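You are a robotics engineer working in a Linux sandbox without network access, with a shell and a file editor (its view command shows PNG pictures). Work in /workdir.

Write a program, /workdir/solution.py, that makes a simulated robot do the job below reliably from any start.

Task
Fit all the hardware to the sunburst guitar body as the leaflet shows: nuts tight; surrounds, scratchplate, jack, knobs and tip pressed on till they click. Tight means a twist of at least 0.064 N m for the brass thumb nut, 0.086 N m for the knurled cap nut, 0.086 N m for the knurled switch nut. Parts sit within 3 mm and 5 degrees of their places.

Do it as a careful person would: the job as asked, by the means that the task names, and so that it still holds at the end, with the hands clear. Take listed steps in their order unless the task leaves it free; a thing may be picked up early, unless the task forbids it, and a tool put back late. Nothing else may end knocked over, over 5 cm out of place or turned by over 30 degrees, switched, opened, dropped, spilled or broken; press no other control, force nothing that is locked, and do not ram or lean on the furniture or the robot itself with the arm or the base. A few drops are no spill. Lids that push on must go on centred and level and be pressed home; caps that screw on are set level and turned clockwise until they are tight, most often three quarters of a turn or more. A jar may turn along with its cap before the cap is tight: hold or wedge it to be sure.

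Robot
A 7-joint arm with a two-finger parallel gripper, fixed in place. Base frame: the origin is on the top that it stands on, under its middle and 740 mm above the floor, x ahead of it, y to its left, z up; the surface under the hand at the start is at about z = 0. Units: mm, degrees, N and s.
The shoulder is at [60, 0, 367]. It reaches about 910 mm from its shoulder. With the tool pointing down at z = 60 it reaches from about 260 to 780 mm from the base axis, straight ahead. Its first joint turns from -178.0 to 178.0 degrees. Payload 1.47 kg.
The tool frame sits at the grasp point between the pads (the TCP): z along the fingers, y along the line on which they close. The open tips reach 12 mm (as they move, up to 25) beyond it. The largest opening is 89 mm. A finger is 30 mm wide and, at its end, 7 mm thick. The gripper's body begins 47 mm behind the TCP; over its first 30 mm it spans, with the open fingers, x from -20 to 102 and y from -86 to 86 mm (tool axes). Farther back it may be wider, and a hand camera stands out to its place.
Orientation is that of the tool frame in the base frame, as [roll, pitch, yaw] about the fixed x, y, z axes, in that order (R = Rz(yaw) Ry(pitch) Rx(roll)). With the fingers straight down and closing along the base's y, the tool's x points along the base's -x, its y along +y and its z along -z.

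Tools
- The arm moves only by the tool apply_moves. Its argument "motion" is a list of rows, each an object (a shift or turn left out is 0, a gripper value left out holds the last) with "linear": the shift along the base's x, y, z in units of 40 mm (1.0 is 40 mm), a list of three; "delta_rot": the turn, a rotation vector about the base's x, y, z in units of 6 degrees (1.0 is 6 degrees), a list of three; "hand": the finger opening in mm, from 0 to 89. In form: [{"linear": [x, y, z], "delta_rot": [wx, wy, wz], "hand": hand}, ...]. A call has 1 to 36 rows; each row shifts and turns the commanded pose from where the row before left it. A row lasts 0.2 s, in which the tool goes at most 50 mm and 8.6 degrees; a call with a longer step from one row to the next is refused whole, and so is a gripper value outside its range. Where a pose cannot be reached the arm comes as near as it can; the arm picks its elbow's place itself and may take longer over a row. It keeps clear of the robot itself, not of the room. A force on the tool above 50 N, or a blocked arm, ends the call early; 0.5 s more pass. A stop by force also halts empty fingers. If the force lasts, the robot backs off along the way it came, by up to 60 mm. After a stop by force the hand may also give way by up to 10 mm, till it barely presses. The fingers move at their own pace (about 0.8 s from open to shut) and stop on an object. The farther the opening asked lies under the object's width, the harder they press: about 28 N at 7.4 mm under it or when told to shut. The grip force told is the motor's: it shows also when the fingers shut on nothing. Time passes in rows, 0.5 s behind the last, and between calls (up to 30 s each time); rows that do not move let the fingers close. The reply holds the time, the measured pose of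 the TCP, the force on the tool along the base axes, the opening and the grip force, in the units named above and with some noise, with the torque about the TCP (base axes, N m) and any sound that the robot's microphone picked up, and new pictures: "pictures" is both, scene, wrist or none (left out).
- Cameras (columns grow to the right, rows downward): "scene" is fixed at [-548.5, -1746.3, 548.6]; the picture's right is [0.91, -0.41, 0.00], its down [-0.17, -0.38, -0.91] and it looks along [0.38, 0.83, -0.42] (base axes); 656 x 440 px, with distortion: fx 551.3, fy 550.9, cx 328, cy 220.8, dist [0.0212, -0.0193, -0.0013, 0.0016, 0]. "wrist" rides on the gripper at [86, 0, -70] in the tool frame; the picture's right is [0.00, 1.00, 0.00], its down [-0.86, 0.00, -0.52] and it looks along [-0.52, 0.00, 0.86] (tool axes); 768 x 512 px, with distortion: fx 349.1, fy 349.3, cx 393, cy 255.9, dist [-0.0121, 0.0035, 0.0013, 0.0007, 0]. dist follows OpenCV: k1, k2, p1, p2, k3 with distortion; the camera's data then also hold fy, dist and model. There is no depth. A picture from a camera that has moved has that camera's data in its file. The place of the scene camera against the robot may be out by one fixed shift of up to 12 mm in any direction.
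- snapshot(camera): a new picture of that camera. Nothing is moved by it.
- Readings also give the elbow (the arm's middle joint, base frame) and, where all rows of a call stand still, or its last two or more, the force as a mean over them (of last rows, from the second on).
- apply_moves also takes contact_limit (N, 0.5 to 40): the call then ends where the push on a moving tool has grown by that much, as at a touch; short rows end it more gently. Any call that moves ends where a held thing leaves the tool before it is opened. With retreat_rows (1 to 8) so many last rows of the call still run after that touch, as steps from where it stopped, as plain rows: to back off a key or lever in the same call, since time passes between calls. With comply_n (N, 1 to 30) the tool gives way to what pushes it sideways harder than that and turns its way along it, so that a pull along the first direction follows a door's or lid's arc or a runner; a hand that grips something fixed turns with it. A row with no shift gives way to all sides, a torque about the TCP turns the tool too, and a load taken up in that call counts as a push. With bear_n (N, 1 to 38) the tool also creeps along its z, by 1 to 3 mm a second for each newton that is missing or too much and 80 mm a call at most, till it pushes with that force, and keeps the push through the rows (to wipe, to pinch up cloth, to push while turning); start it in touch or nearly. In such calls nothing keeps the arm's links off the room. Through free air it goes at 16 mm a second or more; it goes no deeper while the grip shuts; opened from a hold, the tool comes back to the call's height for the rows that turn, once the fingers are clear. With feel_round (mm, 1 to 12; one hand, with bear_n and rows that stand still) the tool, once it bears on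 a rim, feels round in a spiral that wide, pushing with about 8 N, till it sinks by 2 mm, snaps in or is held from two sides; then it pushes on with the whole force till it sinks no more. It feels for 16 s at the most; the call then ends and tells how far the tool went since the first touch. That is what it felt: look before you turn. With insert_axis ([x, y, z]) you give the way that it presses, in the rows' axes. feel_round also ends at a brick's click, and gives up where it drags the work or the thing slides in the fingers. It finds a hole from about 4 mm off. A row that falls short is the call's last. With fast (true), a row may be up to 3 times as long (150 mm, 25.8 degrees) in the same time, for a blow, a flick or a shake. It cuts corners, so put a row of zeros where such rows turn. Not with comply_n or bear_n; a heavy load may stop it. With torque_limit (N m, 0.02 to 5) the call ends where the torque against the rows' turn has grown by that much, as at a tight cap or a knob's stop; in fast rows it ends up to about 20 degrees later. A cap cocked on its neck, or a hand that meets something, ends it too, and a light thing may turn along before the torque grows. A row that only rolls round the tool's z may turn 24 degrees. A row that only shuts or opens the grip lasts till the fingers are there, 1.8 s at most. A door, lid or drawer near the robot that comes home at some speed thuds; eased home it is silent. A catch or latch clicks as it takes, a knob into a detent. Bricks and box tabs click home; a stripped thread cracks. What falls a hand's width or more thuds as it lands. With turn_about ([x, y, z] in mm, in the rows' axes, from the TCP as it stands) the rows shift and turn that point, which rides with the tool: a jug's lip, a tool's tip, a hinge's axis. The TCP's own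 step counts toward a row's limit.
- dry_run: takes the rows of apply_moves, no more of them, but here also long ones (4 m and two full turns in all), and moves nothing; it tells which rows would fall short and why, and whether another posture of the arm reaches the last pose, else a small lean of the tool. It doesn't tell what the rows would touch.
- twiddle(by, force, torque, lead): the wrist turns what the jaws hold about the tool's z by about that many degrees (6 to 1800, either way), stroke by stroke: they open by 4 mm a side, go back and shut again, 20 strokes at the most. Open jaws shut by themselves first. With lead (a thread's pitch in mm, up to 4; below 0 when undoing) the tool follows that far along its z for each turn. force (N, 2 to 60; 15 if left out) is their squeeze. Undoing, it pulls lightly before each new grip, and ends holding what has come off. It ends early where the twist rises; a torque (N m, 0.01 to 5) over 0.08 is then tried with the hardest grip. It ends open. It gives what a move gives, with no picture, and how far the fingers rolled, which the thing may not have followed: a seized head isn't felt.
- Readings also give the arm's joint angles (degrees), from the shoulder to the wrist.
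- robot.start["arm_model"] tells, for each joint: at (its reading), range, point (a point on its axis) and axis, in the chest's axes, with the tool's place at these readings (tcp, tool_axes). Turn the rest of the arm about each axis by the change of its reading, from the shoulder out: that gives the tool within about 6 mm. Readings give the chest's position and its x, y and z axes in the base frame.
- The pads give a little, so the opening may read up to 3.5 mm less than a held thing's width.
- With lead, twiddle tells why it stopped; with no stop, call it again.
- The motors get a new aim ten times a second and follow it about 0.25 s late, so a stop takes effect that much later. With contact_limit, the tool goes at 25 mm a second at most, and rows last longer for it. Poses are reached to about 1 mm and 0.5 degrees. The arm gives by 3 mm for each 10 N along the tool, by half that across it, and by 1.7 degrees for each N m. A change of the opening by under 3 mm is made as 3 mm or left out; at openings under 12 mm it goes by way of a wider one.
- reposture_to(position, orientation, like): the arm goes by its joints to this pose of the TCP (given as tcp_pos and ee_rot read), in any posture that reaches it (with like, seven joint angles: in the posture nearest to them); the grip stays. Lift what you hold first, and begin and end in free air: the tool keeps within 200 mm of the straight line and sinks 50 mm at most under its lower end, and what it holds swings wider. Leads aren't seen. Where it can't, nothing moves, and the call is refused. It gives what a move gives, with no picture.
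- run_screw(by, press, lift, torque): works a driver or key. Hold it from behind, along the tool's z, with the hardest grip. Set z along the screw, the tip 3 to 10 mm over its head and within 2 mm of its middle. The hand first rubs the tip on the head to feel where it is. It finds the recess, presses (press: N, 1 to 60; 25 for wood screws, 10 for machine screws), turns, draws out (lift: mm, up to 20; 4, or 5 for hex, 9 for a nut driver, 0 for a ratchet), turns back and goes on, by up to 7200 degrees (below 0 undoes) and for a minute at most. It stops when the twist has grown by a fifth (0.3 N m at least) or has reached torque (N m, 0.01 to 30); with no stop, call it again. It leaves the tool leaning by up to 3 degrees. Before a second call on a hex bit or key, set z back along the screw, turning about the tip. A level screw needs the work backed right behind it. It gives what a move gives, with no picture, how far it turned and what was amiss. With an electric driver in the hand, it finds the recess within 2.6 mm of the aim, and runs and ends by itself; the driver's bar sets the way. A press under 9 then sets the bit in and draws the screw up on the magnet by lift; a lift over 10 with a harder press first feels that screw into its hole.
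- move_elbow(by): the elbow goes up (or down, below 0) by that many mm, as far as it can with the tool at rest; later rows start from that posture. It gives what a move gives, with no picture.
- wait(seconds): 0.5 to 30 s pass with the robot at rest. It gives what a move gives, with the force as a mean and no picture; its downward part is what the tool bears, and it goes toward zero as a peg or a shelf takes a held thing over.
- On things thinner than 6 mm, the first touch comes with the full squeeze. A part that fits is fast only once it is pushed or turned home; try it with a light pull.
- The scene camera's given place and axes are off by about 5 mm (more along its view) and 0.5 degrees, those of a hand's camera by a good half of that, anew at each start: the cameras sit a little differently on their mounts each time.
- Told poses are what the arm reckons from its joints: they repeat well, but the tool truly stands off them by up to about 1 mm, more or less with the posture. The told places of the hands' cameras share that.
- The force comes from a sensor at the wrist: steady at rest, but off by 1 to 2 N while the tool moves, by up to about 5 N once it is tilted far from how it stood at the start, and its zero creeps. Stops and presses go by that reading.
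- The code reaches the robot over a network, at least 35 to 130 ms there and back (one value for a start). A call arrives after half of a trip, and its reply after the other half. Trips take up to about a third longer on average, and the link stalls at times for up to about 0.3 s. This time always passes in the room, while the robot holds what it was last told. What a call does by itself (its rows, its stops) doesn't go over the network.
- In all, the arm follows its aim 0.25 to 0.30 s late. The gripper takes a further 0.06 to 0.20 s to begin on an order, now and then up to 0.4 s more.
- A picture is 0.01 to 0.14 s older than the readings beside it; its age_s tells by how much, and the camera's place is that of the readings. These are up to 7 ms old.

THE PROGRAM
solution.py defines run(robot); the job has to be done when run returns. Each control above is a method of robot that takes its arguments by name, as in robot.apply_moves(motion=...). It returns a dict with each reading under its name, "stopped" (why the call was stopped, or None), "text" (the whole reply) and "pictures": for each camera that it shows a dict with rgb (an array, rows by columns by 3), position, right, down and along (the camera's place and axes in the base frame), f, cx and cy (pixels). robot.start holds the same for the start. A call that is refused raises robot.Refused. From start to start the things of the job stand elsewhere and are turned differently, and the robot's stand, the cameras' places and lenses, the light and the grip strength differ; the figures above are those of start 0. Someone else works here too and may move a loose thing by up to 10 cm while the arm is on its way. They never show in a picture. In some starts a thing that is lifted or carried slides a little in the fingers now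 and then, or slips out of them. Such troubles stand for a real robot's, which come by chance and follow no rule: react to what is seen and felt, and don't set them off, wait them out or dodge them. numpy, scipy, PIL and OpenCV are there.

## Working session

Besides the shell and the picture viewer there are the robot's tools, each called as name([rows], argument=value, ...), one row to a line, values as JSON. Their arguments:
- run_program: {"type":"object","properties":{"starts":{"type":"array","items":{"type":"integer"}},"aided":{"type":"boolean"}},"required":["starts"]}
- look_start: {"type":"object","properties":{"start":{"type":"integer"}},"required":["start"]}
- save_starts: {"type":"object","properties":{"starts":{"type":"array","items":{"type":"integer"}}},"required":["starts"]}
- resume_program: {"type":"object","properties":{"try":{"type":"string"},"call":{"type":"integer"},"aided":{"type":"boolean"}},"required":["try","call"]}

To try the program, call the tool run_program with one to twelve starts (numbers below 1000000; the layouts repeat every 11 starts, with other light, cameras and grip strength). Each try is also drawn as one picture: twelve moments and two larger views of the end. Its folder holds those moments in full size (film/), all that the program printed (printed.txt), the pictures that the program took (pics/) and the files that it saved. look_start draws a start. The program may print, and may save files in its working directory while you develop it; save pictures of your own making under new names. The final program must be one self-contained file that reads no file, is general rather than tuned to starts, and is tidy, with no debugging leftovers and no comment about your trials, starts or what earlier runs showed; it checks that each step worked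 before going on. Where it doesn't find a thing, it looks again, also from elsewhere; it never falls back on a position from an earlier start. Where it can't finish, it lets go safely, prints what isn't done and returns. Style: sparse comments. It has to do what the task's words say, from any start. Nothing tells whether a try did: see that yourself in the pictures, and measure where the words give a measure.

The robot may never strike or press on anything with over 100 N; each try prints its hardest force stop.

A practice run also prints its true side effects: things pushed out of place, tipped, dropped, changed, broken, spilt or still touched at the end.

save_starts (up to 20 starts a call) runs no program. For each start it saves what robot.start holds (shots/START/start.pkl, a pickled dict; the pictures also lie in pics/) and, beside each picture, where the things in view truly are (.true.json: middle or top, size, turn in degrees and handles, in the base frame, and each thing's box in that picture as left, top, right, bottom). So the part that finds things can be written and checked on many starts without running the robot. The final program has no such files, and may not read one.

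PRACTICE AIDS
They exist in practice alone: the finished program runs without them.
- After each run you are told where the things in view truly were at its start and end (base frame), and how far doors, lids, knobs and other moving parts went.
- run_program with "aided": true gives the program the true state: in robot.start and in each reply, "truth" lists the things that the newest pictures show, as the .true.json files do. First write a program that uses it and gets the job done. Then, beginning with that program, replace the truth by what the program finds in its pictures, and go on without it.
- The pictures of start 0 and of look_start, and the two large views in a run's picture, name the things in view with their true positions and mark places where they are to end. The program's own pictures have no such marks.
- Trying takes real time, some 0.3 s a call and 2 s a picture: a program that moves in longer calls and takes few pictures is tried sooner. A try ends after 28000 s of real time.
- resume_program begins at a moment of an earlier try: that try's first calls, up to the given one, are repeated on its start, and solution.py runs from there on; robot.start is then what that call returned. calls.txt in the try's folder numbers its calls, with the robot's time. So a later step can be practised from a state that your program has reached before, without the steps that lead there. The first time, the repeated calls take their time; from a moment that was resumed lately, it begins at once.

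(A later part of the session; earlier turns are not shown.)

```bash
cd /workdir; cat src/j_job.py
```

```text
# ---------------------------------------------------------------- fitting a part

class Fitter(Handler):
    tried, clicks = None, 0

    def aim(self, seat, spin):
        """Looks at the seat and the held part; gives the tool's pose with the part on its seat."""
        view = self.arm.look()
        self.check_grip()
        if not self.see_held(view):
            raise Setback(f'the {seat.kind.name} has turned in the fingers')
        self.sight(view, seat.place.p, [(self.held.shape, self.arm.pose @ self.held.pose)])
        return self.body @ seat.place @ spin @ self.held.pose.inv()

    def insert(self, seat, way):
        """Lowers the held part till its seat has taken it; gives the tool's pose with the part right home."""
        arm, blocks = self.arm, self.arm.blocks
        self.go(way)
        self.tried, self.clicks = seat, arm.clicks
        spin = ((self.body @ seat.place).inv() @ way.goal @ self.held.pose).yaw
        spin = flat(0, 0, 0, round(spin / (seat.kind.period or 1)) * (seat.kind.period or 1))
        for attempt in range(3):
            arm.touch(self.aim(seat, spin).shifted(Z * (seat.entry + 16)), 8, 5)
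            home = self.aim(seat, spin)
            if arm.touch(home.shifted(Z * (seat.entry + 5)), 6, 4):
                arm.touch(home.shifted(Z * (seat.drop or -1.5)))
            self.check_grip()
            loose = not (seat.thread or seat.spots or attempt == 2)
            if arm.blocks == blocks and seat.entry + 4 > arm.pose.p[2] - home.p[2] > max(seat.drop + 2.5, 0 if loose else seat.entry - 6):
                arm.feel()
                self.check_grip()
            height = arm.pose.p[2] - home.p[2]
            if height < (seat.drop + 3 if loose else max(seat.entry - 4.5, 0.6 * seat.entry)):
                return home
            if seat.thread and arm.blocks == blocks and height < seat.entry + 4 and self.start_thread():
                return home
            self.leave(way)
            if arm.blocks > blocks:
                raise OutOfReach(f'the arm is blocked at the place of the {seat.kind.name}')
        raise Setback(f'the {seat.kind.name} does not go onto its seat')

    def start_thread(self):
        """Turns the held nut a little under a light push; tells whether it then stands a light pull."""
        self.arm.grind(4, -45)
        return not self.arm.touch(self.arm.pose.shifted(Z * 5), 3)

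    def screw(self, seat, home):
        """Turns the nut in strokes about the yaw of the tool's home pose, till two in a row find it tight."""
        arm, (pitch, torque), width, tight = self.arm, seat.thread, seat.kind.band.width, 0
        low, yaw = vec(*home.p[:2], TOP + seat.place.p[2] + seat.kind.tips[0] + reach(width)), facing(home.R)[0]
        for _ in range(round((seat.drop / pitch + 5) * 180 / seat.sweep)):
            tight = (tight + 1) * arm.twist(max(wrap(facing(arm.pose.R)[0] - yaw) + seat.sweep, 20), pitch, torque)
            if tight == 2 or arm.width < width + 2:
                break
            miss = low - arm.pose.p
            arm.move(Pose(arm.pose.p + miss * (np.abs(miss) > (1.5, 1.5, 0.8)), pointing(yaw + seat.sweep)))
        return tight == 2

    def reject(self, seat, way):
        """A nut that turns without end and comes off at a light pull is the wrong way up. It is laid aside as such."""
        arm, kind = self.arm, seat.kind
        arm.hand(kind.band.width - 8)
        nut = arm.pose.inv() @ Pose((*arm.pose.p[:2], TOP + seat.place.p[2] + kind.shape.high[2]), turn(Y, 180))
        if abs(arm.width - kind.band.width) < 3.5 and arm.touch(arm.pose.shifted(Z * 8), 3):
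            self.held, self.tried, self.lost = Part(kind, nut), None, None
            self.fallen.append(kind)
            self.leave(way)
            self.lay(0)
            raise Setback(f'the {kind.name} does not take the thread')

    def press(self, seat, spot, insist):
        """Presses on the part with the fingertips, harder by stages. The full force waits till it has little way to go."""
        arm, clicks = self.arm, self.arm.clicks
        way = self.way_to_press(self.body(spot), seat.opening)
        if way:
            arm.hand(seat.opening)
            self.go(way)
            if self.descend(way, way.goal.shifted(Z * seat.drop), beyond=seat.drop + 3) > -2.3:
                for force in (16, 27, 38):
                    if arm.clicks == clicks and (force < 30 or insist or arm.pose.p[2] < way.goal.p[2] + 3):
                        arm.touch(arm.pose.shifted(-Z * (6 + force / 2.5)), force - np.clip(arm.force[2], 0, 10), 0.8)
            self.leave(way)

    def regrip(self, seat, way, home, height):
        """Brings the fingers back round a part that sits that high on its seat."""
        self.arm.hand(way.opening)
        self.go(way)
        self.descend(way, home.shifted(Z * max(height, seat.drop * (not seat.thread))))

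    def look_at_seat(self, seat):
        self.arm.hand(89)
        return self.look_round(self.body(seat.place.p), 165, (-60, 0, 60), 40) or [self.arm.look()]

    def gap(self, seat, doubtful=False):
        """How far above its place the part is seen to sit; None if it isn't seen there. In doubt its colours count too."""
        views = self.look_at_seat(seat) if doubtful else [self.arm.look()]
        self.sight(views[0], seat.place.p, [(seat.kind.shape, self.body @ seat.place)])
        shape, others = Group([(seat.kind.shape, seat.place)]), [(shape, self.body @ pose) for shape, pose in self.mounted()]
        while True:
            found = [fit(shape, self.body.shifted(Z * z), views, (4, 3, 2), np.eye(6)[[2]], others) for z in np.arange(-2, seat.entry + 2, 2.)]
            pose, score = max(found, key=lambda fitted: fitted[1])
            if doubtful:
                score -= min(off_colour(Part(seat.kind, pose @ seat.place), views, self.white), 0.15) + 0.1 * (pose.p[2] < TOP - 4)
            if views[1:] or (score > 0.25 and pose.p[2] < TOP + 2):
                return pose.p[2] - TOP if score > 0.2 else None
            views += self.look_at_seat(seat)

    def way_to_bare_seat(self, seat, body):
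        """The way to the seat with any plain grip."""
        kind, band = seat.kind, seat.kind.band
        middle = band.line[0] * [1, 1, 0] + Z * (kind.tips[1] + reach(band.width))
        tools = (Pose(middle + turn(Z, side) @ X * slide, pointing(side))
                 for side in band.sides[:2 if kind.period == 360 else 1] for slide in dict.fromkeys((0, band.slide, -band.slide)))
        return next(filter(None, (self.way_to_seat(seat, tool, body) for tool in tools)), None)

    def rediscover(self, seat):
        """After a setback the part may sit on its seat already. Gives its height there and the way to it, or None."""
        tried, self.tried = self.tried, None
        near = [part for part in self.loose if part.kind is seat.kind and norm((part.centre - self.body(seat.place.p))[:2]) < 8]
        if tried is seat and (near or seat.kind in self.missing()):
            height, way = self.gap(seat, True), self.way_to_bare_seat(seat, self.body)
            if way and height is not None and (height < 2.5 or seat.thread or seat.spots):
                self.loose = [part for part in self.loose if part not in near]
                return height, way
        return None

    def mount(self, seat):
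        arm, found = self.arm, self.rediscover(seat)
        if found:
            height, way = found
            home, attempts = way.goal.shifted(-Z * seat.drop), range(1, 5)
        else:
            height, way, attempts = 0., self.fetch(seat), range(4)
            home = self.insert(seat, way)
        self.held, self.lost, clicks = None, self.body(seat.place.p), self.clicks
        for attempt in attempts:
            if attempt and seat.sweep:
                self.regrip(seat, way, home, height)
            tight = seat.thread and self.screw(seat, home)
            if seat.thread and seat.kind.two_faced and not tight:
                self.reject(seat, way)
            if seat.sweep and seat.spots and arm.clicks == clicks and (attempt or arm.pose.p[2] > home.p[2] + seat.drop + 2):
                arm.hand(0)
                arm.grind(13, seat.sweep, -seat.sweep, seat.sweep, 0)
            if seat.sweep or not attempt:
                arm.hand(way.opening)
                self.leave(way)
            if seat.spots and (arm.clicks == clicks or height > 2.5):
                self.press(seat, seat.spots[attempt % len(seat.spots)], attempt > 1)
            fast, height = tight or arm.clicks > clicks, self.gap(seat)
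            if height is None and not fast:
                break
            if (height is None or height < 2.5) and (fast or not (seat.thread or seat.clicks)):
                self.lost = None
                return self.fitted.append(seat)
            if attempt == 4 and seat.clicks and height < 1.5:
                print(f'The {seat.kind.name} is seen to be home, but no click was heard.')
                self.lost = None
                return self.fitted.append(seat)
            if not (seat.thread or seat.spots):
                break
        raise Setback(f'the {seat.kind.name} is not home and fast')


# ---------------------------------------------------------------- the job

class Job(Fitter):
    def __init__(self, arm):
        super().__init__(arm)
        self.dragged, self.barred = 0., []

    def reachable(self, seat, body):
        """Whether the part could be fitted with the guitar lying so. What is pressed has to be over the mat."""
        body = body.shifted(3 * unit((SHOULDER - body(seat.place.p)) * [1, 1, 0]))
        for point in map(body, seat.spots[:1]):
            if self.frame.local(point)[0] < MAT[:, 0].min() + 10 or not self.way_to_press(point, seat.opening, body):
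                return False
        return bool(self.way_to_bare_seat(seat, body))

    def make_room(self, seat):
        """Slides the guitar along its length where the robot is in its own way at this seat, if possible once for the next few."""
        @functools.cache
        def serves(seat, target):
            return (all(seat is not other or abs(target - there) > 15 for other, there in self.barred)
                    and self.reachable(seat, self.body.shifted(self.body.R @ X * (target - self.dragged))))

        if serves(seat, self.dragged):
            return
        targets = [target for target in sorted(range(-200, 71, 10), key=abs) if abs(target - self.dragged) > 6]
        for count, target in itertools.product((5 if seat.kind.shape is KNOB else 3, 2, 1), targets):
            seats = SEATS[len(self.fitted):][:count]
            if (all(serves(seat, target - spare * np.sign(target)) for seat in seats for spare in (0, 30 if seat.thread else 10))
                    and self.drag(target - self.dragged)):
                return
        if not self.reachable(seat, self.body):
            raise Setback(f'the place of the {seat.kind.name} is out of reach')

    def drag(self, distance):
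        """Slides the guitar by the tailpiece or, till that is on, by a cavity; tells whether there was a way to do so."""
        arm, step = self.arm, self.body.R @ X * distance
        skin = self.body(np.vstack([BODY_SKIN[::3]] + [pose(shape.skin[::3]) for shape, pose in self.mounted()]))
        swept = cKDTree(np.vstack([skin + step * share for share in np.linspace(0, 1, 2 + int(abs(distance) / 12))]))
        if swept.query(np.vstack([self.fixed] + [thing.skin for thing in self.things() if not thing.kind]))[0].min() < 3:
            return False
        bare = all(seat.kind.shape is not TAILPIECE for seat in self.fitted)
        grasp, opening, lean, play = (vec(0, 0, -8), 20, 18, 2.5) if bare else (vec(-90, 0, 5.5), 30, 0, 0)
        handle, moved, ahead = self.body(grasp), self.body.shifted(step), unit(step)
        for yaw in sorted(self.body.yaw + vec(90, -90), key=lambda yaw: abs(wrap(yaw - azimuth(handle)))):
            R = pointing(yaw, -lean if abs(wrap(yaw - azimuth(handle))) < 90 else lean)
            start = Pose(handle - R @ Z * reach(18), R)
            end = start.shifted(step)
            way = self.way_down(start, opening, self.cloud(start.p, 330))
            back = self.way_down(end, opening, self.cloud(end.p, 330, body=moved))
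            if way and back and all(self.hand_gap(start.shifted(step * share / 8), opening, self.fixed, 0) > 4 for share in range(8)):
                way.joints = self.stance(*way.poses, end, back.top)
                if way.joints is not None:
                    break
        else:
            return False
        self.sought = None
        for _ in range(5):
            blocking = [part for part in self.loose if swept.query(part.skin)[0].min() < 12]
            if blocking:
                self.shift(*blocking)
        arm.hand(opening)
        self.go(way)
        self.sight(arm.look(), grasp)
        before = self.body
        start = start.shifted(before(grasp) - handle)
        if self.descend(way, start) < 3:
            if bare:
                arm.haul(step + ahead * play)
                arm.move(arm.pose.shifted(-ahead * play))
            else:
                arm.hand(0)
                if 14 < arm.width < 21:
                    arm.haul(step)
                arm.hand(opening)
        self.body = before.shifted(ahead * ((arm.pose.p - start.p) @ ahead))
        arm.lift(max(way.top.p[2], back.top.p[2]))
        self.spot_guitar()
        gone = before.local(self.body.p)[0]
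        self.dragged += gone
        if abs(gone - distance) > 10:
            raise Setback('the guitar did not slide')
        return True

    def recover(self):
        """Frees the hand after a setback, and looks for the guitar and for what may have been lost."""
        if self.held:
            self.lay(np.clip(facing(self.held.pose.inv().R)[1], *LEANS))
        self.spot_guitar()
        if self.lost is not None:
            point, self.lost = self.lost * [1, 1, 0], None
            self.look_about(point, 130)

    def persist(self, step):
        """Tries a step till it works."""
        reason, self.dead_ends = None, []
        for _ in range(10):
            try:
                if reason:
                    self.recover()
                return step()
            except (Setback, self.arm.robot.Refused) as setback:
                reason = setback
        raise GiveUp(reason)

    def fit_next(self):
        seat = SEATS[len(self.fitted)]
        self.make_room(seat)
        try:
            self.mount(seat)
        except OutOfReach:
            self.barred.append((seat, self.dragged))
            raise

    def slide_back(self):
        if abs(self.dragged) > 25 and not self.drag(-self.dragged):
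            raise GiveUp('there is no way to slide the guitar back')

    def work(self):
        self.find_guitar()
        self.take_stock()
        while len(self.fitted) < len(SEATS):
            self.persist(self.fit_next)

    def let_go(self):
        """Lays down what is still held: on a free place or, failing that, right below the hand."""
        if self.held:
            with contextlib.suppress(GiveUp):
                self.persist(self.recover)
        if self.held:
            self.arm.touch(self.arm.pose.shifted(-Z * self.arm.pose.p[2]), 3)
            self.arm.hand(self.arm.width + 18)
            self.held = None


def run(robot):
    job = Job(Arm(robot))
    for stage in (job.work, job.let_go, lambda: job.persist(job.slide_back), lambda: job.arm.lift(260)):
        try:
            stage()
        except (GiveUp, Setback, robot.Refused) as reason:
            print(f'Stopped: {reason}.')
    undone = [seat.kind.name for seat in SEATS[len(job.fitted):]]
    print('Not fitted: ' + ', '.join(undone) + '.' if undone else 'All the hardware is fitted.')
```

```bash
cd /workdir; cat src/g_scout.py; cat src/c_models.py
```

```text
# ---------------------------------------------------------------- looking for things

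class Scout(Bench):
    def __init__(self, arm):
        super().__init__(arm)
        self.white = self.seen = self.latest = None
        self.mirages, self.fumbles, self.scores = (), [], {}

    def find_guitar(self):
        arm, views, body = self.arm, [], None
        arm.rise(430 - arm.pose.p[2])
        for sides in ((10, 60), (35, -30, 100), (-80, 130)):
            for side in sides:
                if self.travel(viewpoint(SHOULDER * [1, 1, 0] + turn(Z, side) @ X * 440, 560, side, 0)):
                    views.append(arm.look())
            body = find_body(views)
            if body:
                break
        if not body:
            raise GiveUp('the guitar body is not to be seen')
        self.settle(body)
        views = [self.look_at(body([30, 0, 0]), distance, [(roll * k, slant + more) for k in (1, 0.7) for more in (0, -10, 10)])
                 for distance, roll, slant in ((290, -100, 31), (230, -50, 20), (300, 0, 40), (330, 0, 8), (230, 50, 20), (290, 100, 31))]
        arm.mount, body, _ = calibrate([view for view in views if view], body, arm.mount)
        self.settle(body)

    def survey(self, offset=0.):
        """Pictures of the whole bench top, as far as the arm reaches."""
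        spots = plane(self.frame, (-370 + offset, 560), (-340 + offset, 300), 0, 150).reshape(-1, 3)
        local = self.frame.local(spots)
        radius = np.linalg.norm((spots - SHOULDER)[:, :2], axis=1)
        spots = spots[((np.abs(local[:, 0]) > 190) | (local[:, 1] < -170)) & (radius > 110) & (radius < 800)]
        spots = [spot for spot in spots if abs(azimuth(spot)) < 145]
        wishes = [(roll, slant) for slant in (15, 25, 5, 35, -8, 45, -20) for roll in (0, 30, -30, 60, -60)]
        spots = sorted(spots, key=azimuth, reverse=azimuth(self.arm.pose.p) > azimuth(self.frame.p))
        views = [self.look_at(spot, 270, wishes) for spot in spots]
        return [view for view in views if view]

    def missing(self):
        present = [thing.kind.upright for thing in self.loose + self.fitted]
        return [kind for kind in KINDS.values() for _ in range(kind.count - present.count(kind))]

    def strays(self, relief, views, wanted, known, floor):
        """Tries the round kinds that have fallen on whatever in the pictures nothing known accounts for."""
        kinds = [kind for kind in dict.fromkeys(wanted) if kind in self.fallen and not kind.period]
        cloud, found = np.vstack([self.fixed] + [thing.pose(thing.shape.points) for thing in known]), []
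        for kind, spot in itertools.product(kinds, relief.blots(cloud, 6) if kinds else ()):
            on_tray = self.tray and self.tray.shape.covers(self.tray.pose.local(spot + Z * 5))
            part = Part(kind, flat(*spot[:2], 10 if on_tray else floor))
            near = nearest_views(views, part.centre)
            if len(near) > 1:
                found.append(polish(part, near, True))
                appraise(found[-1], near, self.white, kinds)
        return [part for part in found if part.merit > 0.15 and not self.sunk(part) and all(overlap(part, other) < 0.2 for other in known)]

    def search(self, views, wanted, point=None, half=0.):
        """Scans the pictures for parts on the bench and on the guitar: all over, or round a point."""
        u, v, _ = (0, 0, 0) if point is None else self.frame.local(point)
        window = (vec(-470, 580), vec(-400, 340)) if point is None else (u + vec(-half, half), v + vec(-half, half))
        known = self.things() + [*self.mirages] + [Part(None, self.body @ pose, shape) for shape, pose in self.mounted()]
        on_guitar = point is not None and within(self.body.local([point]), BODY * (1 + half / 100))[0]
        found, chosen = [], []
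        for floor, depth, supports in [(0, 0, 9)] + [(TOP, 17.5, 17)] * bool(on_guitar):
            relief = Relief(views, self.frame.shifted(Z * (floor - depth)), *window, 40 if self.fallen else 30, supports)
            relief.bar(self.body(level(BODY, 0)), outside=floor > 0)
            for outline in (LEAFLET, CARTONS):
                relief.bar(self.frame(level(outline, 0)))
            if point is None or half > 50:
                found += self.strays(relief, views, wanted, known, floor)
            found += scan(relief, views, self.white, wanted, self.fallen, known, floor and floor + 25, self.sunk)
        for part in sorted(found, key=lambda part: -part.merit):
            kind = part.kind.upright
            if sum(other.kind.upright is kind for other in chosen) < wanted.count(kind) and all(overlap(part, other) < 0.2 for other in chosen):
                chosen.append(part)
        return chosen

    def add_missing(self):
        """Adds the missing parts that the latest pictures show."""
        views, point, half = self.latest
        self.loose += self.search(views, self.missing(), point, half)

    def take_stock(self, offset=0.):
        self.arm.hand(89)
        views = self.survey(offset)
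        if self.white is None:
            self.white = np.median(np.vstack([view.rgb[::8, ::8].reshape(-1, 3) for view in views]), 0) + 5
        middle = (self.frame @ TRAY_PLACE).p
        views += self.look_round(middle, 220, (-70, 70), 25)
        pose, score = fit(TRAY, self.frame @ TRAY_PLACE, nearest_views(views, middle, 8), (10, 6, 4, 3, 2), np.eye(6)[[0, 1, 2, 5]])
        self.tray = Part(None, flat(*pose.p[:2], 0, pose.yaw), TRAY) if score > 0.2 else None
        self.loose, self.latest = [], (views, None, 0)
        self.add_missing()

    def ground(self, part):
        """Sets the part down on the face that it is seen to rest on."""
        faces = [0, 3, TOP, TOP - 16] + [10, 17] * bool(self.tray)
        faces += [other.foot + other.shape.high[2] for other in self.loose
                  if other.kind.period and norm(other.centre - part.centre) < other.shape.radius]
        if not within(self.frame.local([part.centre]), MAT)[0]:
            faces.remove(3)
        step = min((face - part.foot for face in faces), key=lambda step: abs(step + 0.5))
        part.pose = part.pose.shifted(Z * (step if abs(step + 0.5) < 2.6 or part.foot < 0 else -0.5))

    def inspect(self, before, least=0.26):
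        """Looks at a part closely and puts the result in its stead; gives None if it isn't there."""
        self.arm.hand(89)
        views = self.look_round(before.centre, 165, (-60, 0, 60))
        self.loose.remove(before)
        kind, fallen = before.kind.upright, before.kind.upright in self.fallen
        found = self.search(views, [kind], before.centre, 24) + [before] * fallen
        if not (found and views):
            return None
        part = max((recognise(guess, views) if fallen and kind.toppled else polish(guess, views, fallen)
                    for guess in found if guess is found[0] or overlap(guess, found[0]) < 0.7), key=lambda guess: guess.score)
        if 50 < part.pose.tilt < 130 or part.kind.righting:
            side = (part.pose.yaw if kind.period else heading(part.pose.axis)) - azimuth(part.centre)
            views += self.look_round(part.centre, 165, (side, side + 180), 50)
            part = polish(part, views, fallen)
        if fallen and kind.marks:
            part = tell_faces(part, views)
        if part.shape is BATTERY_BLOCK:
            orient(part, views, self.white)
        if kind.two_faced and part.pose.axis @ (before.pose.axis if before.merit == SURE else Z) < 0:
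            part.pose = part.pose @ Pose(2 * kind.shape.centre, turn(Y, 180))
        if (part.score - off_colour(part, views, self.white, self.fallen) < least or self.sunk(part)
                or any(overlap(part, other) > 0.3 for other in self.loose)):
            return None
        for other in self.loose:
            near = nearest_views(views, other.centre)
            if len(near) > 1 and norm(other.centre - part.centre) < 45 + other.shape.radius:
                better = polish(Part(other.kind, other.pose), near)
                other.pose = better.pose if better.score > 0.3 else other.pose
        self.ground(part)
        part.merit, self.seen = SURE, part
        self.scores.setdefault(kind, part.score)
        self.loose.append(part)
        return part

    def look_about(self, point, half):
        self.arm.hand(89)
        self.latest = self.look_round(point, 130 + half, (-90, -30, 30, 90), 25), point, half
        self.add_missing()

    def locate(self, kind):
        """A part of that kind, freshly seen from close by. What doesn't bear a close look is passed over.

        One that has fallen has to fit the pictures nearly as well as before, for as long as there is hope of that.
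        """
        misses, sweeps, self.mirages = [], 0, ()
        for attempt in itertools.count():
            likely = max((part for part in self.loose if part.kind.upright is kind), key=lambda part: part.merit, default=None)
            if likely:
                least = min(0.7 * self.scores.get(kind, 0), 0.36) + 0.07 * sum(norm(likely.centre - spot) < 12 for spot in self.fumbles)
                part = self.inspect(likely, max(least * (kind in self.fallen and sweeps < 3), 0.26))
                if part:
                    self.mirages = ()
                    return part
                mere_guess = kind in self.fallen and likely.merit != SURE
                if mere_guess or any(norm(likely.centre - miss) < 10 for miss in misses):
                    self.mirages += (likely,)
                misses.append(likely.centre)
                if attempt % 3 < 2:
                    self.add_missing() if mere_guess else self.look_about(likely.centre, 130)
                    continue
            sweeps += 1
            self.mirages *= sweeps != 3
            self.fallen += [kind] * (sweeps > 1)
            if sweeps > 6:
                raise GiveUp(f'the {kind.name} is not to be seen')
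            if sweeps in (2, 5):
                self.look_about(self.body.p, 200)
            else:
                self.take_stock(25. * (sweeps % 5))

    def landmarks(self, near, reach):
        """What can be seen on the guitar round that point of its frame."""
        return Group([(shape, pose) for shape, pose in self.mounted() if norm((pose.p - near)[:2]) < reach])

    def sight(self, view, near, others=()):
        """Corrects the guitar's pose by what a close picture shows round that point of its frame."""
        marks = self.landmarks(near, 110)
        others = list(others) + [(shape, self.body @ pose) for shape, pose in marks.members if len(shape.bulk)]
        body, score = fit(marks, self.body, [view], (7, 5, 3, 2, 2), PLANAR, others, (1, 1, 1, 1, 1, 30))
        self.sighted = score
        if score < 0.15:
            raise Setback('the guitar body is not where it was')
        self.body = body

    def spot_guitar(self):
        """Finds the guitar's pose anew: near where it was or, failing that, from farther off."""
        self.arm.hand(89)
        marks = self.landmarks(np.zeros(3), 250)
        for distance in (260, 450, 260, 520, 300):
            views = self.look_round(self.body([-20, 0, 0]), distance, (-50, 50), 25)
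            guesses = [self.body] + (body_guesses(views) if distance > 400 and views else [])
            starts = [guess.nudged(vec(*guess.R @ (du, dv, 0), 0, 0, spin))
                      for guess in guesses for du, dv, spin in itertools.product((0, -8, 8), (0, -8, 8), (0, -4, 4))]
            body, score = max((fit(marks, start, views, (8, 5, 3, 2), PLANAR) for start in starts), key=lambda found: found[1])
            if score > 0.25 or distance > 400:
                self.body = body
                if distance < 400:
                    return
        raise GiveUp('the guitar body is not to be seen')


# ---------------------------------------------------------------- the guitar body
# Its frame: the origin lies on the top face amid the bridge pickup's cavity, x points to the neck.

TOP = 45.
BODY = vec((-191, 0), (-178, 70), (-157, 107), (-130, 130), (-97, 144), (-56, 145), (-23, 134), (11, 114), (38, 100),
           (61, 96), (95, 104), (128, 113), (155, 115), (186, 110), (204, 99), (208, 83), (202, 70), (179, 50),
           (173, 36), (179, 26), (179, -27), (159, -31), (145, -44), (155, -56), (176, -68), (179, -78), (169, -95),
           (145, -107), (125, -109), (91, -102), (54, -94), (28, -100), (-6, -120), (-43, -139), (-80, -145),
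           (-117, -137), (-151, -115), (-174, -81), (-188, -41))[::-1]
PICKUPS, BATTERY, JACK, SWITCH = ((0, 0), (90, 0)), (78, -69), (-158, -52), (148, 78)
POSTS, STUDS = ((-44, 37), (-44, -37)), ((-90, 41), (-90, -41))
VOLUMES, TONES = ((-88, -80), (-38, -88)), ((-122, -112), (-68, -122))
PLATE_HOLES = ((34, -60), (128, -58), (118, -90))
CAVITIES = [box(39.1, 71.1, *xy) for xy in PICKUPS] + [box(50.1, 28.3, *BATTERY)]
HOLES = [circle(6.45, *JACK)] + [circle(2.35, *xy) for xy in PLATE_HOLES]
OPENINGS = Shape([], lines=[(0, outline) for outline in CAVITIES + HOLES])
POST = Shape([(0, 3, circle(5.5)), (3, 22, circle(2))], cone=(22, 24, 2, 1.2), spacing=1)
STUD = Shape([(0, 3, circle(7)), (3, 21, circle(4))], cone=(21, 24, 4, 2.8), spacing=1)
SHAFT = Shape([(3, 13.5, circle(3))], cone=(13.5, 15.4, 3, 2), spacing=1)
TOGGLE = Shape([(0, 9, circle(6)), (9, 11, circle(5)), (11, 24, circle(1.7))], spacing=1)
FIXTURES = [(shape, flat(*xy, 0)) for shape, places in ((POST, POSTS), (STUD, STUDS), (SHAFT, VOLUMES + TONES), (TOGGLE, [SWITCH]))
            for xy in places]
FIXTURES += [(Shape([], lines=[(0, outline - outline.mean(0))]), flat(*outline.mean(0), 0)) for outline in CAVITIES + HOLES]


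# ---------------------------------------------------------------- the hardware
# Each part's frame has its origin amid the underside and z up, as the part sits on the guitar.

def dots(z, r, places):
    return [(z, circle(r, *xy)) for xy in places]


POLES = list(itertools.product((-9.5, 9.5), np.arange(-2.5, 3) * 10.1))
PLATE_CENTRE = vec(80, -74)
PLATE_PEGS = vec(*PLATE_HOLES) - PLATE_CENTRE
PLATE_OUTLINE = vec((-55.6, 23.4), (-54.2, 4.5), (-52.3, 1.4), (-30, -13.7), (25, -23), (46.5, -24.8), (49.7, -23.5),
                    (51.8, -20.4), (58, 3.7), (56.4, 22.7), (54, 25), (-54, 25))
THUMB_NUT = Shape([(0, 5.8, circle(9.7))], [(0, 5.8, circle(2.4))], spacing=1.2)
CAP_NUT = Shape([(0, 9.8, circle(8.9))], [(0, 9, circle(4.4))], cone=(9.8, 11.8, 8.9, 7.6), spacing=1.2)
SWITCH_NUT = Shape([(0, 7.6, circle(9.6))], [(0, 7.6, circle(6.4))], spacing=1.2)
WASHER = Shape([(0, 2.4, circle(15.8))], [(0, 2.4, circle(6.6))], spacing=1.5)
KNOB = Shape([(0, 14.2, circle(12.3))], [(0, 11, circle(3.4))], dots(15, 7, [(0, 0)]), spacing=1.5)
TIP = Shape([(0, 14, circle(5.8))], [(0, 11, circle(2))], cone=(14, 17, 5.8, 3.6), spacing=1)
JACK_CUP = Shape([(0, 13.2, circle(6)), (13.2, 16.8, circle(12.3)), (16.8, 21.1, circle(6.2))], [(10, 21.1, circle(2.9))], spacing=1.2)
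BRIDGE = Shape([(0, 10.5, box(12.6, 89.6, r=5))], [(0, 10.5, circle(2.1, 0, y)) for y in (-37, 37)], [(10.5, box(8, 63))])
LYING_BRIDGE = Shape([(0, 10, box(12.8, 89.6, r=6)), (10, 13.2, box(3, 61))], [(0, 10, circle(2.1, 0, y)) for y in (-37, 37)],
                     [(10, box(8, 63))])
TAILPIECE = Shape([(0, 13, box(18, 102, r=7))], [(0, 13, circle(4.3, 0, y)) for y in (-41, 41)])
NICKEL_PICKUP = Shape([(0, 24.6, box(37.2, 69.2))], lines=dots(25.4, 2.6, POLES))
BLACK_PICKUP = Shape([(0, 1.5, box(38, 70))] + [(1.5, 25.3, box(18.6, 70, x, r=9.2)) for x in (-9.5, 9.5)],
                     lines=dots(25.8, 2.6, POLES))
SURROUND = Shape([(0, 8, box(46, 90, r=3))], [(0, 8, box(39, 71))], dots(8, 2, [(0, -40.5), (0, 40.5)]))
BATTERY_BLOCK = Shape([(0, 16.5, box(44.4, 25, -1.5))], lines=[(16.5, box(12.2, 25, 14.6))])
SCRATCHPLATE = Shape([(0, 10, circle(2, *xy)) for xy in PLATE_PEGS] + [(10, 12.5, PLATE_OUTLINE)], lines=dots(12.7, 2.5, PLATE_PEGS))

PEGS = zip(itertools.product((-52, 0, 52), (78, 26, -26, -78)), (5, 8.6, 6.5, 6, 0, 6, 6, 5, 6, 8.6, 6.5, 5),
           (1.4, 5.5, 3.5, 2.6, 0, 2.6, 2.6, 1.6, 2.6, 5.5, 3.5, 1.6))
TRAY = Shape([(0, 10, box(153, 204.5)), (10, 24, circle(9.5, 0, 78))]
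             + [solid for xy, collar, pin in PEGS if pin for solid in ((10, 17, circle(collar, *xy)), (17, 21, circle(pin, *xy)))],
             [(10, 24, circle(7, 0, 78))])


class Band:
    """Where the pads can hold a part: an upright line from z0 to z1, amid faces that lie across the heading."""

    def __init__(self, width, z0, z1, across=None, at=(0, 0), slide=0):
        self.width, self.line = width, level(np.tile(at, (20, 1)), 0) + Z * np.linspace(z0, z1, 20)[:, None]
        self.sides = range(0, 360, 15) if across is None else (across - 90, across + 90)
        self.slide = slide


class Kind:
    """A sort of part. It looks the same after a turn by period (0: round), and may lie at these tilts.

    In a plain grip the fingertips reach down to a height between the two given as tips; pinch is the tool's lean
    and the part's offset on the pads. The tints bound the shares of the colour cues. A long part may fall over by these rolls.
    """

    def __init__(self, name, shape, count, band, tips, tints, period=0, tilts=(0,), rolls=(), pinch=(0, 0)):
        self.name, self.shape, self.count, self.band, self.tips, self.pinch = name, shape, count, band, tips, pinch
        self.tints, self.period, self.tilts, self.upright, self.proper, self.righting = tints, period, tilts, self, self, None
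        foot = shape.points[shape.points[:, 2] < 0.6]
        self.topple = math.degrees(math.atan2(np.abs(foot[:, :2]).max(0).min(), shape.bulk[:, 2].mean()))
        self.toppled, self.long_axis = [self.rolled(roll) for roll in rolls], (shape.high - shape.low)[:2].argmax()
        self.two_faced = shape in (THUMB_NUT, SWITCH_NUT, WASHER)
        self.mirrors = shape in (TAILPIECE, BRIDGE, CAP_NUT, NICKEL_PICKUP, JACK_CUP, SWITCH_NUT)
        self.marks = Shape([], lines=shape.lines, spacing=1) if 180 in rolls and period == 180 else None

    def slants(self, fallen):
        """After a fall a round part may lean on something at any tilt."""
        return self.tilts if self.period or not fallen else (0, 25, 60, 90) + (125, 155, 180) * (not self.two_faced)

    def rolled(self, roll):
        """The kind as it lies after so much of a roll about its length, which a turn about y undoes."""
        shape = Rolled(LYING_BRIDGE if self.shape is BRIDGE else self.shape, turn(Y, -roll) @ turn(Z, self.band.sides[0] + 90))
        (_, length, height), tips = shape.high - shape.low, self.tips
        if length < 80:
            band, righting = Band(length, 1, height - 1, 90), BY_THE_ENDS
        elif self.shape is SCRATCHPLATE:
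            band, righting = Band(4, 4, 12, 0, shape.pose([*PLATE_PEGS[0], 0])[:2]), END_OVER_END
            band.sides = [math.copysign(90, band.line[0, 1])]
        elif roll > 120:
            band, righting = Band(self.band.width, 1, height - 1, 0, slide=6), END_OVER_END
        else:
            tips = max(9.4, height - 6) + vec(0, 0.8)
            top = shape.points[shape.points[:, 2] > tips[0], 0]
            band, righting = Band(np.ptp(top), tips[0], height, 0, (top.max() - np.ptp(top) / 2, 0), length / 5), SIDEWAYS
        kind = Kind(self.name, shape, 0, band, tips, self.tints, 360)
        kind.upright, kind.righting = self, righting
        return kind

    def pinched(self, width):
        """The kind as it is held in a makeshift grip of that width."""
        kind = copy.copy(self)
        kind.band, kind.righting = Band(width, 0, 1), None
        return kind


BY_THE_ENDS, END_OVER_END, SIDEWAYS = 1, 2, 3
PALE = dict(warm=(0, 0.2), dark=(0, 0.3), blue=(0, 0.2))
BLACK = dict(warm=(0, 0.15), dark=(0.35, 1))
GOLD = dict(warm=(0.35, 1), red=(0, 0.3))
KINDS = {kind.name: kind for kind in (
    Kind('thumb nut', THUMB_NUT, 2, Band(19.5, 0.3, 5.5), (0, 3), GOLD, tilts=(0, 22)),
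    Kind('tailpiece', TAILPIECE, 1, Band(18, 1, 12, 0, slide=24), (2, 8), PALE, 180, rolls=(90,)),
    Kind('bridge', BRIDGE, 1, Band(13, 1, 10, 0, slide=24), (1.5, 6), dict(dark=(0, 0.4), blue=(0, 0.2)), 180, rolls=(90, 139, 180)),
    Kind('cap nut', CAP_NUT, 2, Band(17.8, 0.5, 9.5), (2, 6), PALE, tilts=(0, 22, 90, 180)),
    Kind('black pickup', BLACK_PICKUP, 1, Band(38, 2, 25, 0, slide=12), (17.5, 20), BLACK, 180, rolls=(90, 180)),
    Kind('nickel pickup', NICKEL_PICKUP, 1, Band(38, 2, 24, 0, slide=12), (17.5, 20), PALE, 180, rolls=(90, 180)),
    Kind('surround', SURROUND, 2, Band(46, 0.5, 7.5, 0, slide=20), (1.5, 4), PALE, 180, rolls=(180,)),
    Kind('jack', JACK_CUP, 1, Band(25.4, 13.6, 16.6), (10.5, 12.5), PALE, tilts=(0, 22, 60)),
    Kind('battery', BATTERY_BLOCK, 1, Band(26, 1, 16, 90, slide=8), (11, 13), dict(blue=(0.2, 1)), 360, rolls=(90,)),
    Kind('scratchplate', SCRATCHPLATE, 1, Band(40.4, 10, 12.5, 90, (-35, 4.8), 3), (7, 9), PALE, 360, rolls=(180,)),
    Kind('washer', WASHER, 1, Band(31.6, 0.2, 2.8), (-1.1, 1.2), BLACK, tilts=(0, 22), pinch=(12, -12.5)),
    Kind('switch nut', SWITCH_NUT, 1, Band(19.3, 0.3, 7.4), (1.5, 4.5), PALE, tilts=(0, 22)),
    Kind('gold knob', KNOB, 2, Band(24.6, 0.5, 14), (4, 9), GOLD, tilts=(0, 22, 90, 180)),
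    Kind('black knob', KNOB, 2, Band(24.6, 0.5, 14), (4, 9), BLACK, tilts=(0, 22, 90, 180)),
    Kind('tip', TIP, 1, Band(11.6, 0.5, 14), (5, 9), dict(warm=(0.4, 1), red=(0.4, 1)), tilts=(0, 90, 180)))}


class Seat:
    """A part's place on the guitar. It meets its seat at the height entry, and is carried down to the height drop.

    It is then screwed on by a thread (pitch, torque), or pressed home at one of some spots with the fingers so far open.
    """

    def __init__(self, name, xy, z, entry, drop=0., thread=None, spots=(), opening=0, clicks=True):
        self.kind, self.place, self.entry, self.drop = KINDS[name], flat(*xy, z), entry, drop
        self.thread, self.opening, self.clicks = thread, opening, clicks and bool(spots)
        self.spots = [self.place([*spot, self.kind.shape.high[2]]) for spot in spots]
        self.sweep = 75 if thread else 30 if spots and not self.kind.period else 0


MIDDLE = [(0, 0)]
SEATS = ([Seat('thumb nut', xy, 3, 21, 4, thread=(0.7, 0.1)) for xy in POSTS]
         + [Seat('tailpiece', (-90, 0), 3, 21), Seat('bridge', (-44, 0), 9, 15)]
         + [Seat('cap nut', xy, 16, 8, 6, thread=(1, 0.125)) for xy in STUDS]
         + [Seat('black pickup', PICKUPS[0], -16, 16), Seat('nickel pickup', PICKUPS[1], -16, 16)]
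         + [Seat('surround', xy, 0, 10, spots=MIDDLE, opening=75) for xy in PICKUPS]
         + [Seat('jack', JACK, -13.3, 13.3, 4, spots=MIDDLE),
            Seat('battery', BATTERY, -16, 16, 6.5, spots=((0, 0), (8, 0), (-8, 0)), clicks=False),
            Seat('scratchplate', PLATE_CENTRE, -6.5, 6.5, 1, spots=((13, 5), (-22, 9), (38, 5))),
            Seat('washer', SWITCH, 0, 11, 3), Seat('switch nut', SWITCH, 2.4, 8.6, 5, thread=(1, 0.125))]
         + [Seat('gold knob', xy, 3.3, 12, spots=MIDDLE) for xy in VOLUMES]
         + [Seat('black knob', xy, 3.3, 12, spots=MIDDLE) for xy in TONES]
         + [Seat('tip', SWITCH, 14, 10, spots=MIDDLE)])
```

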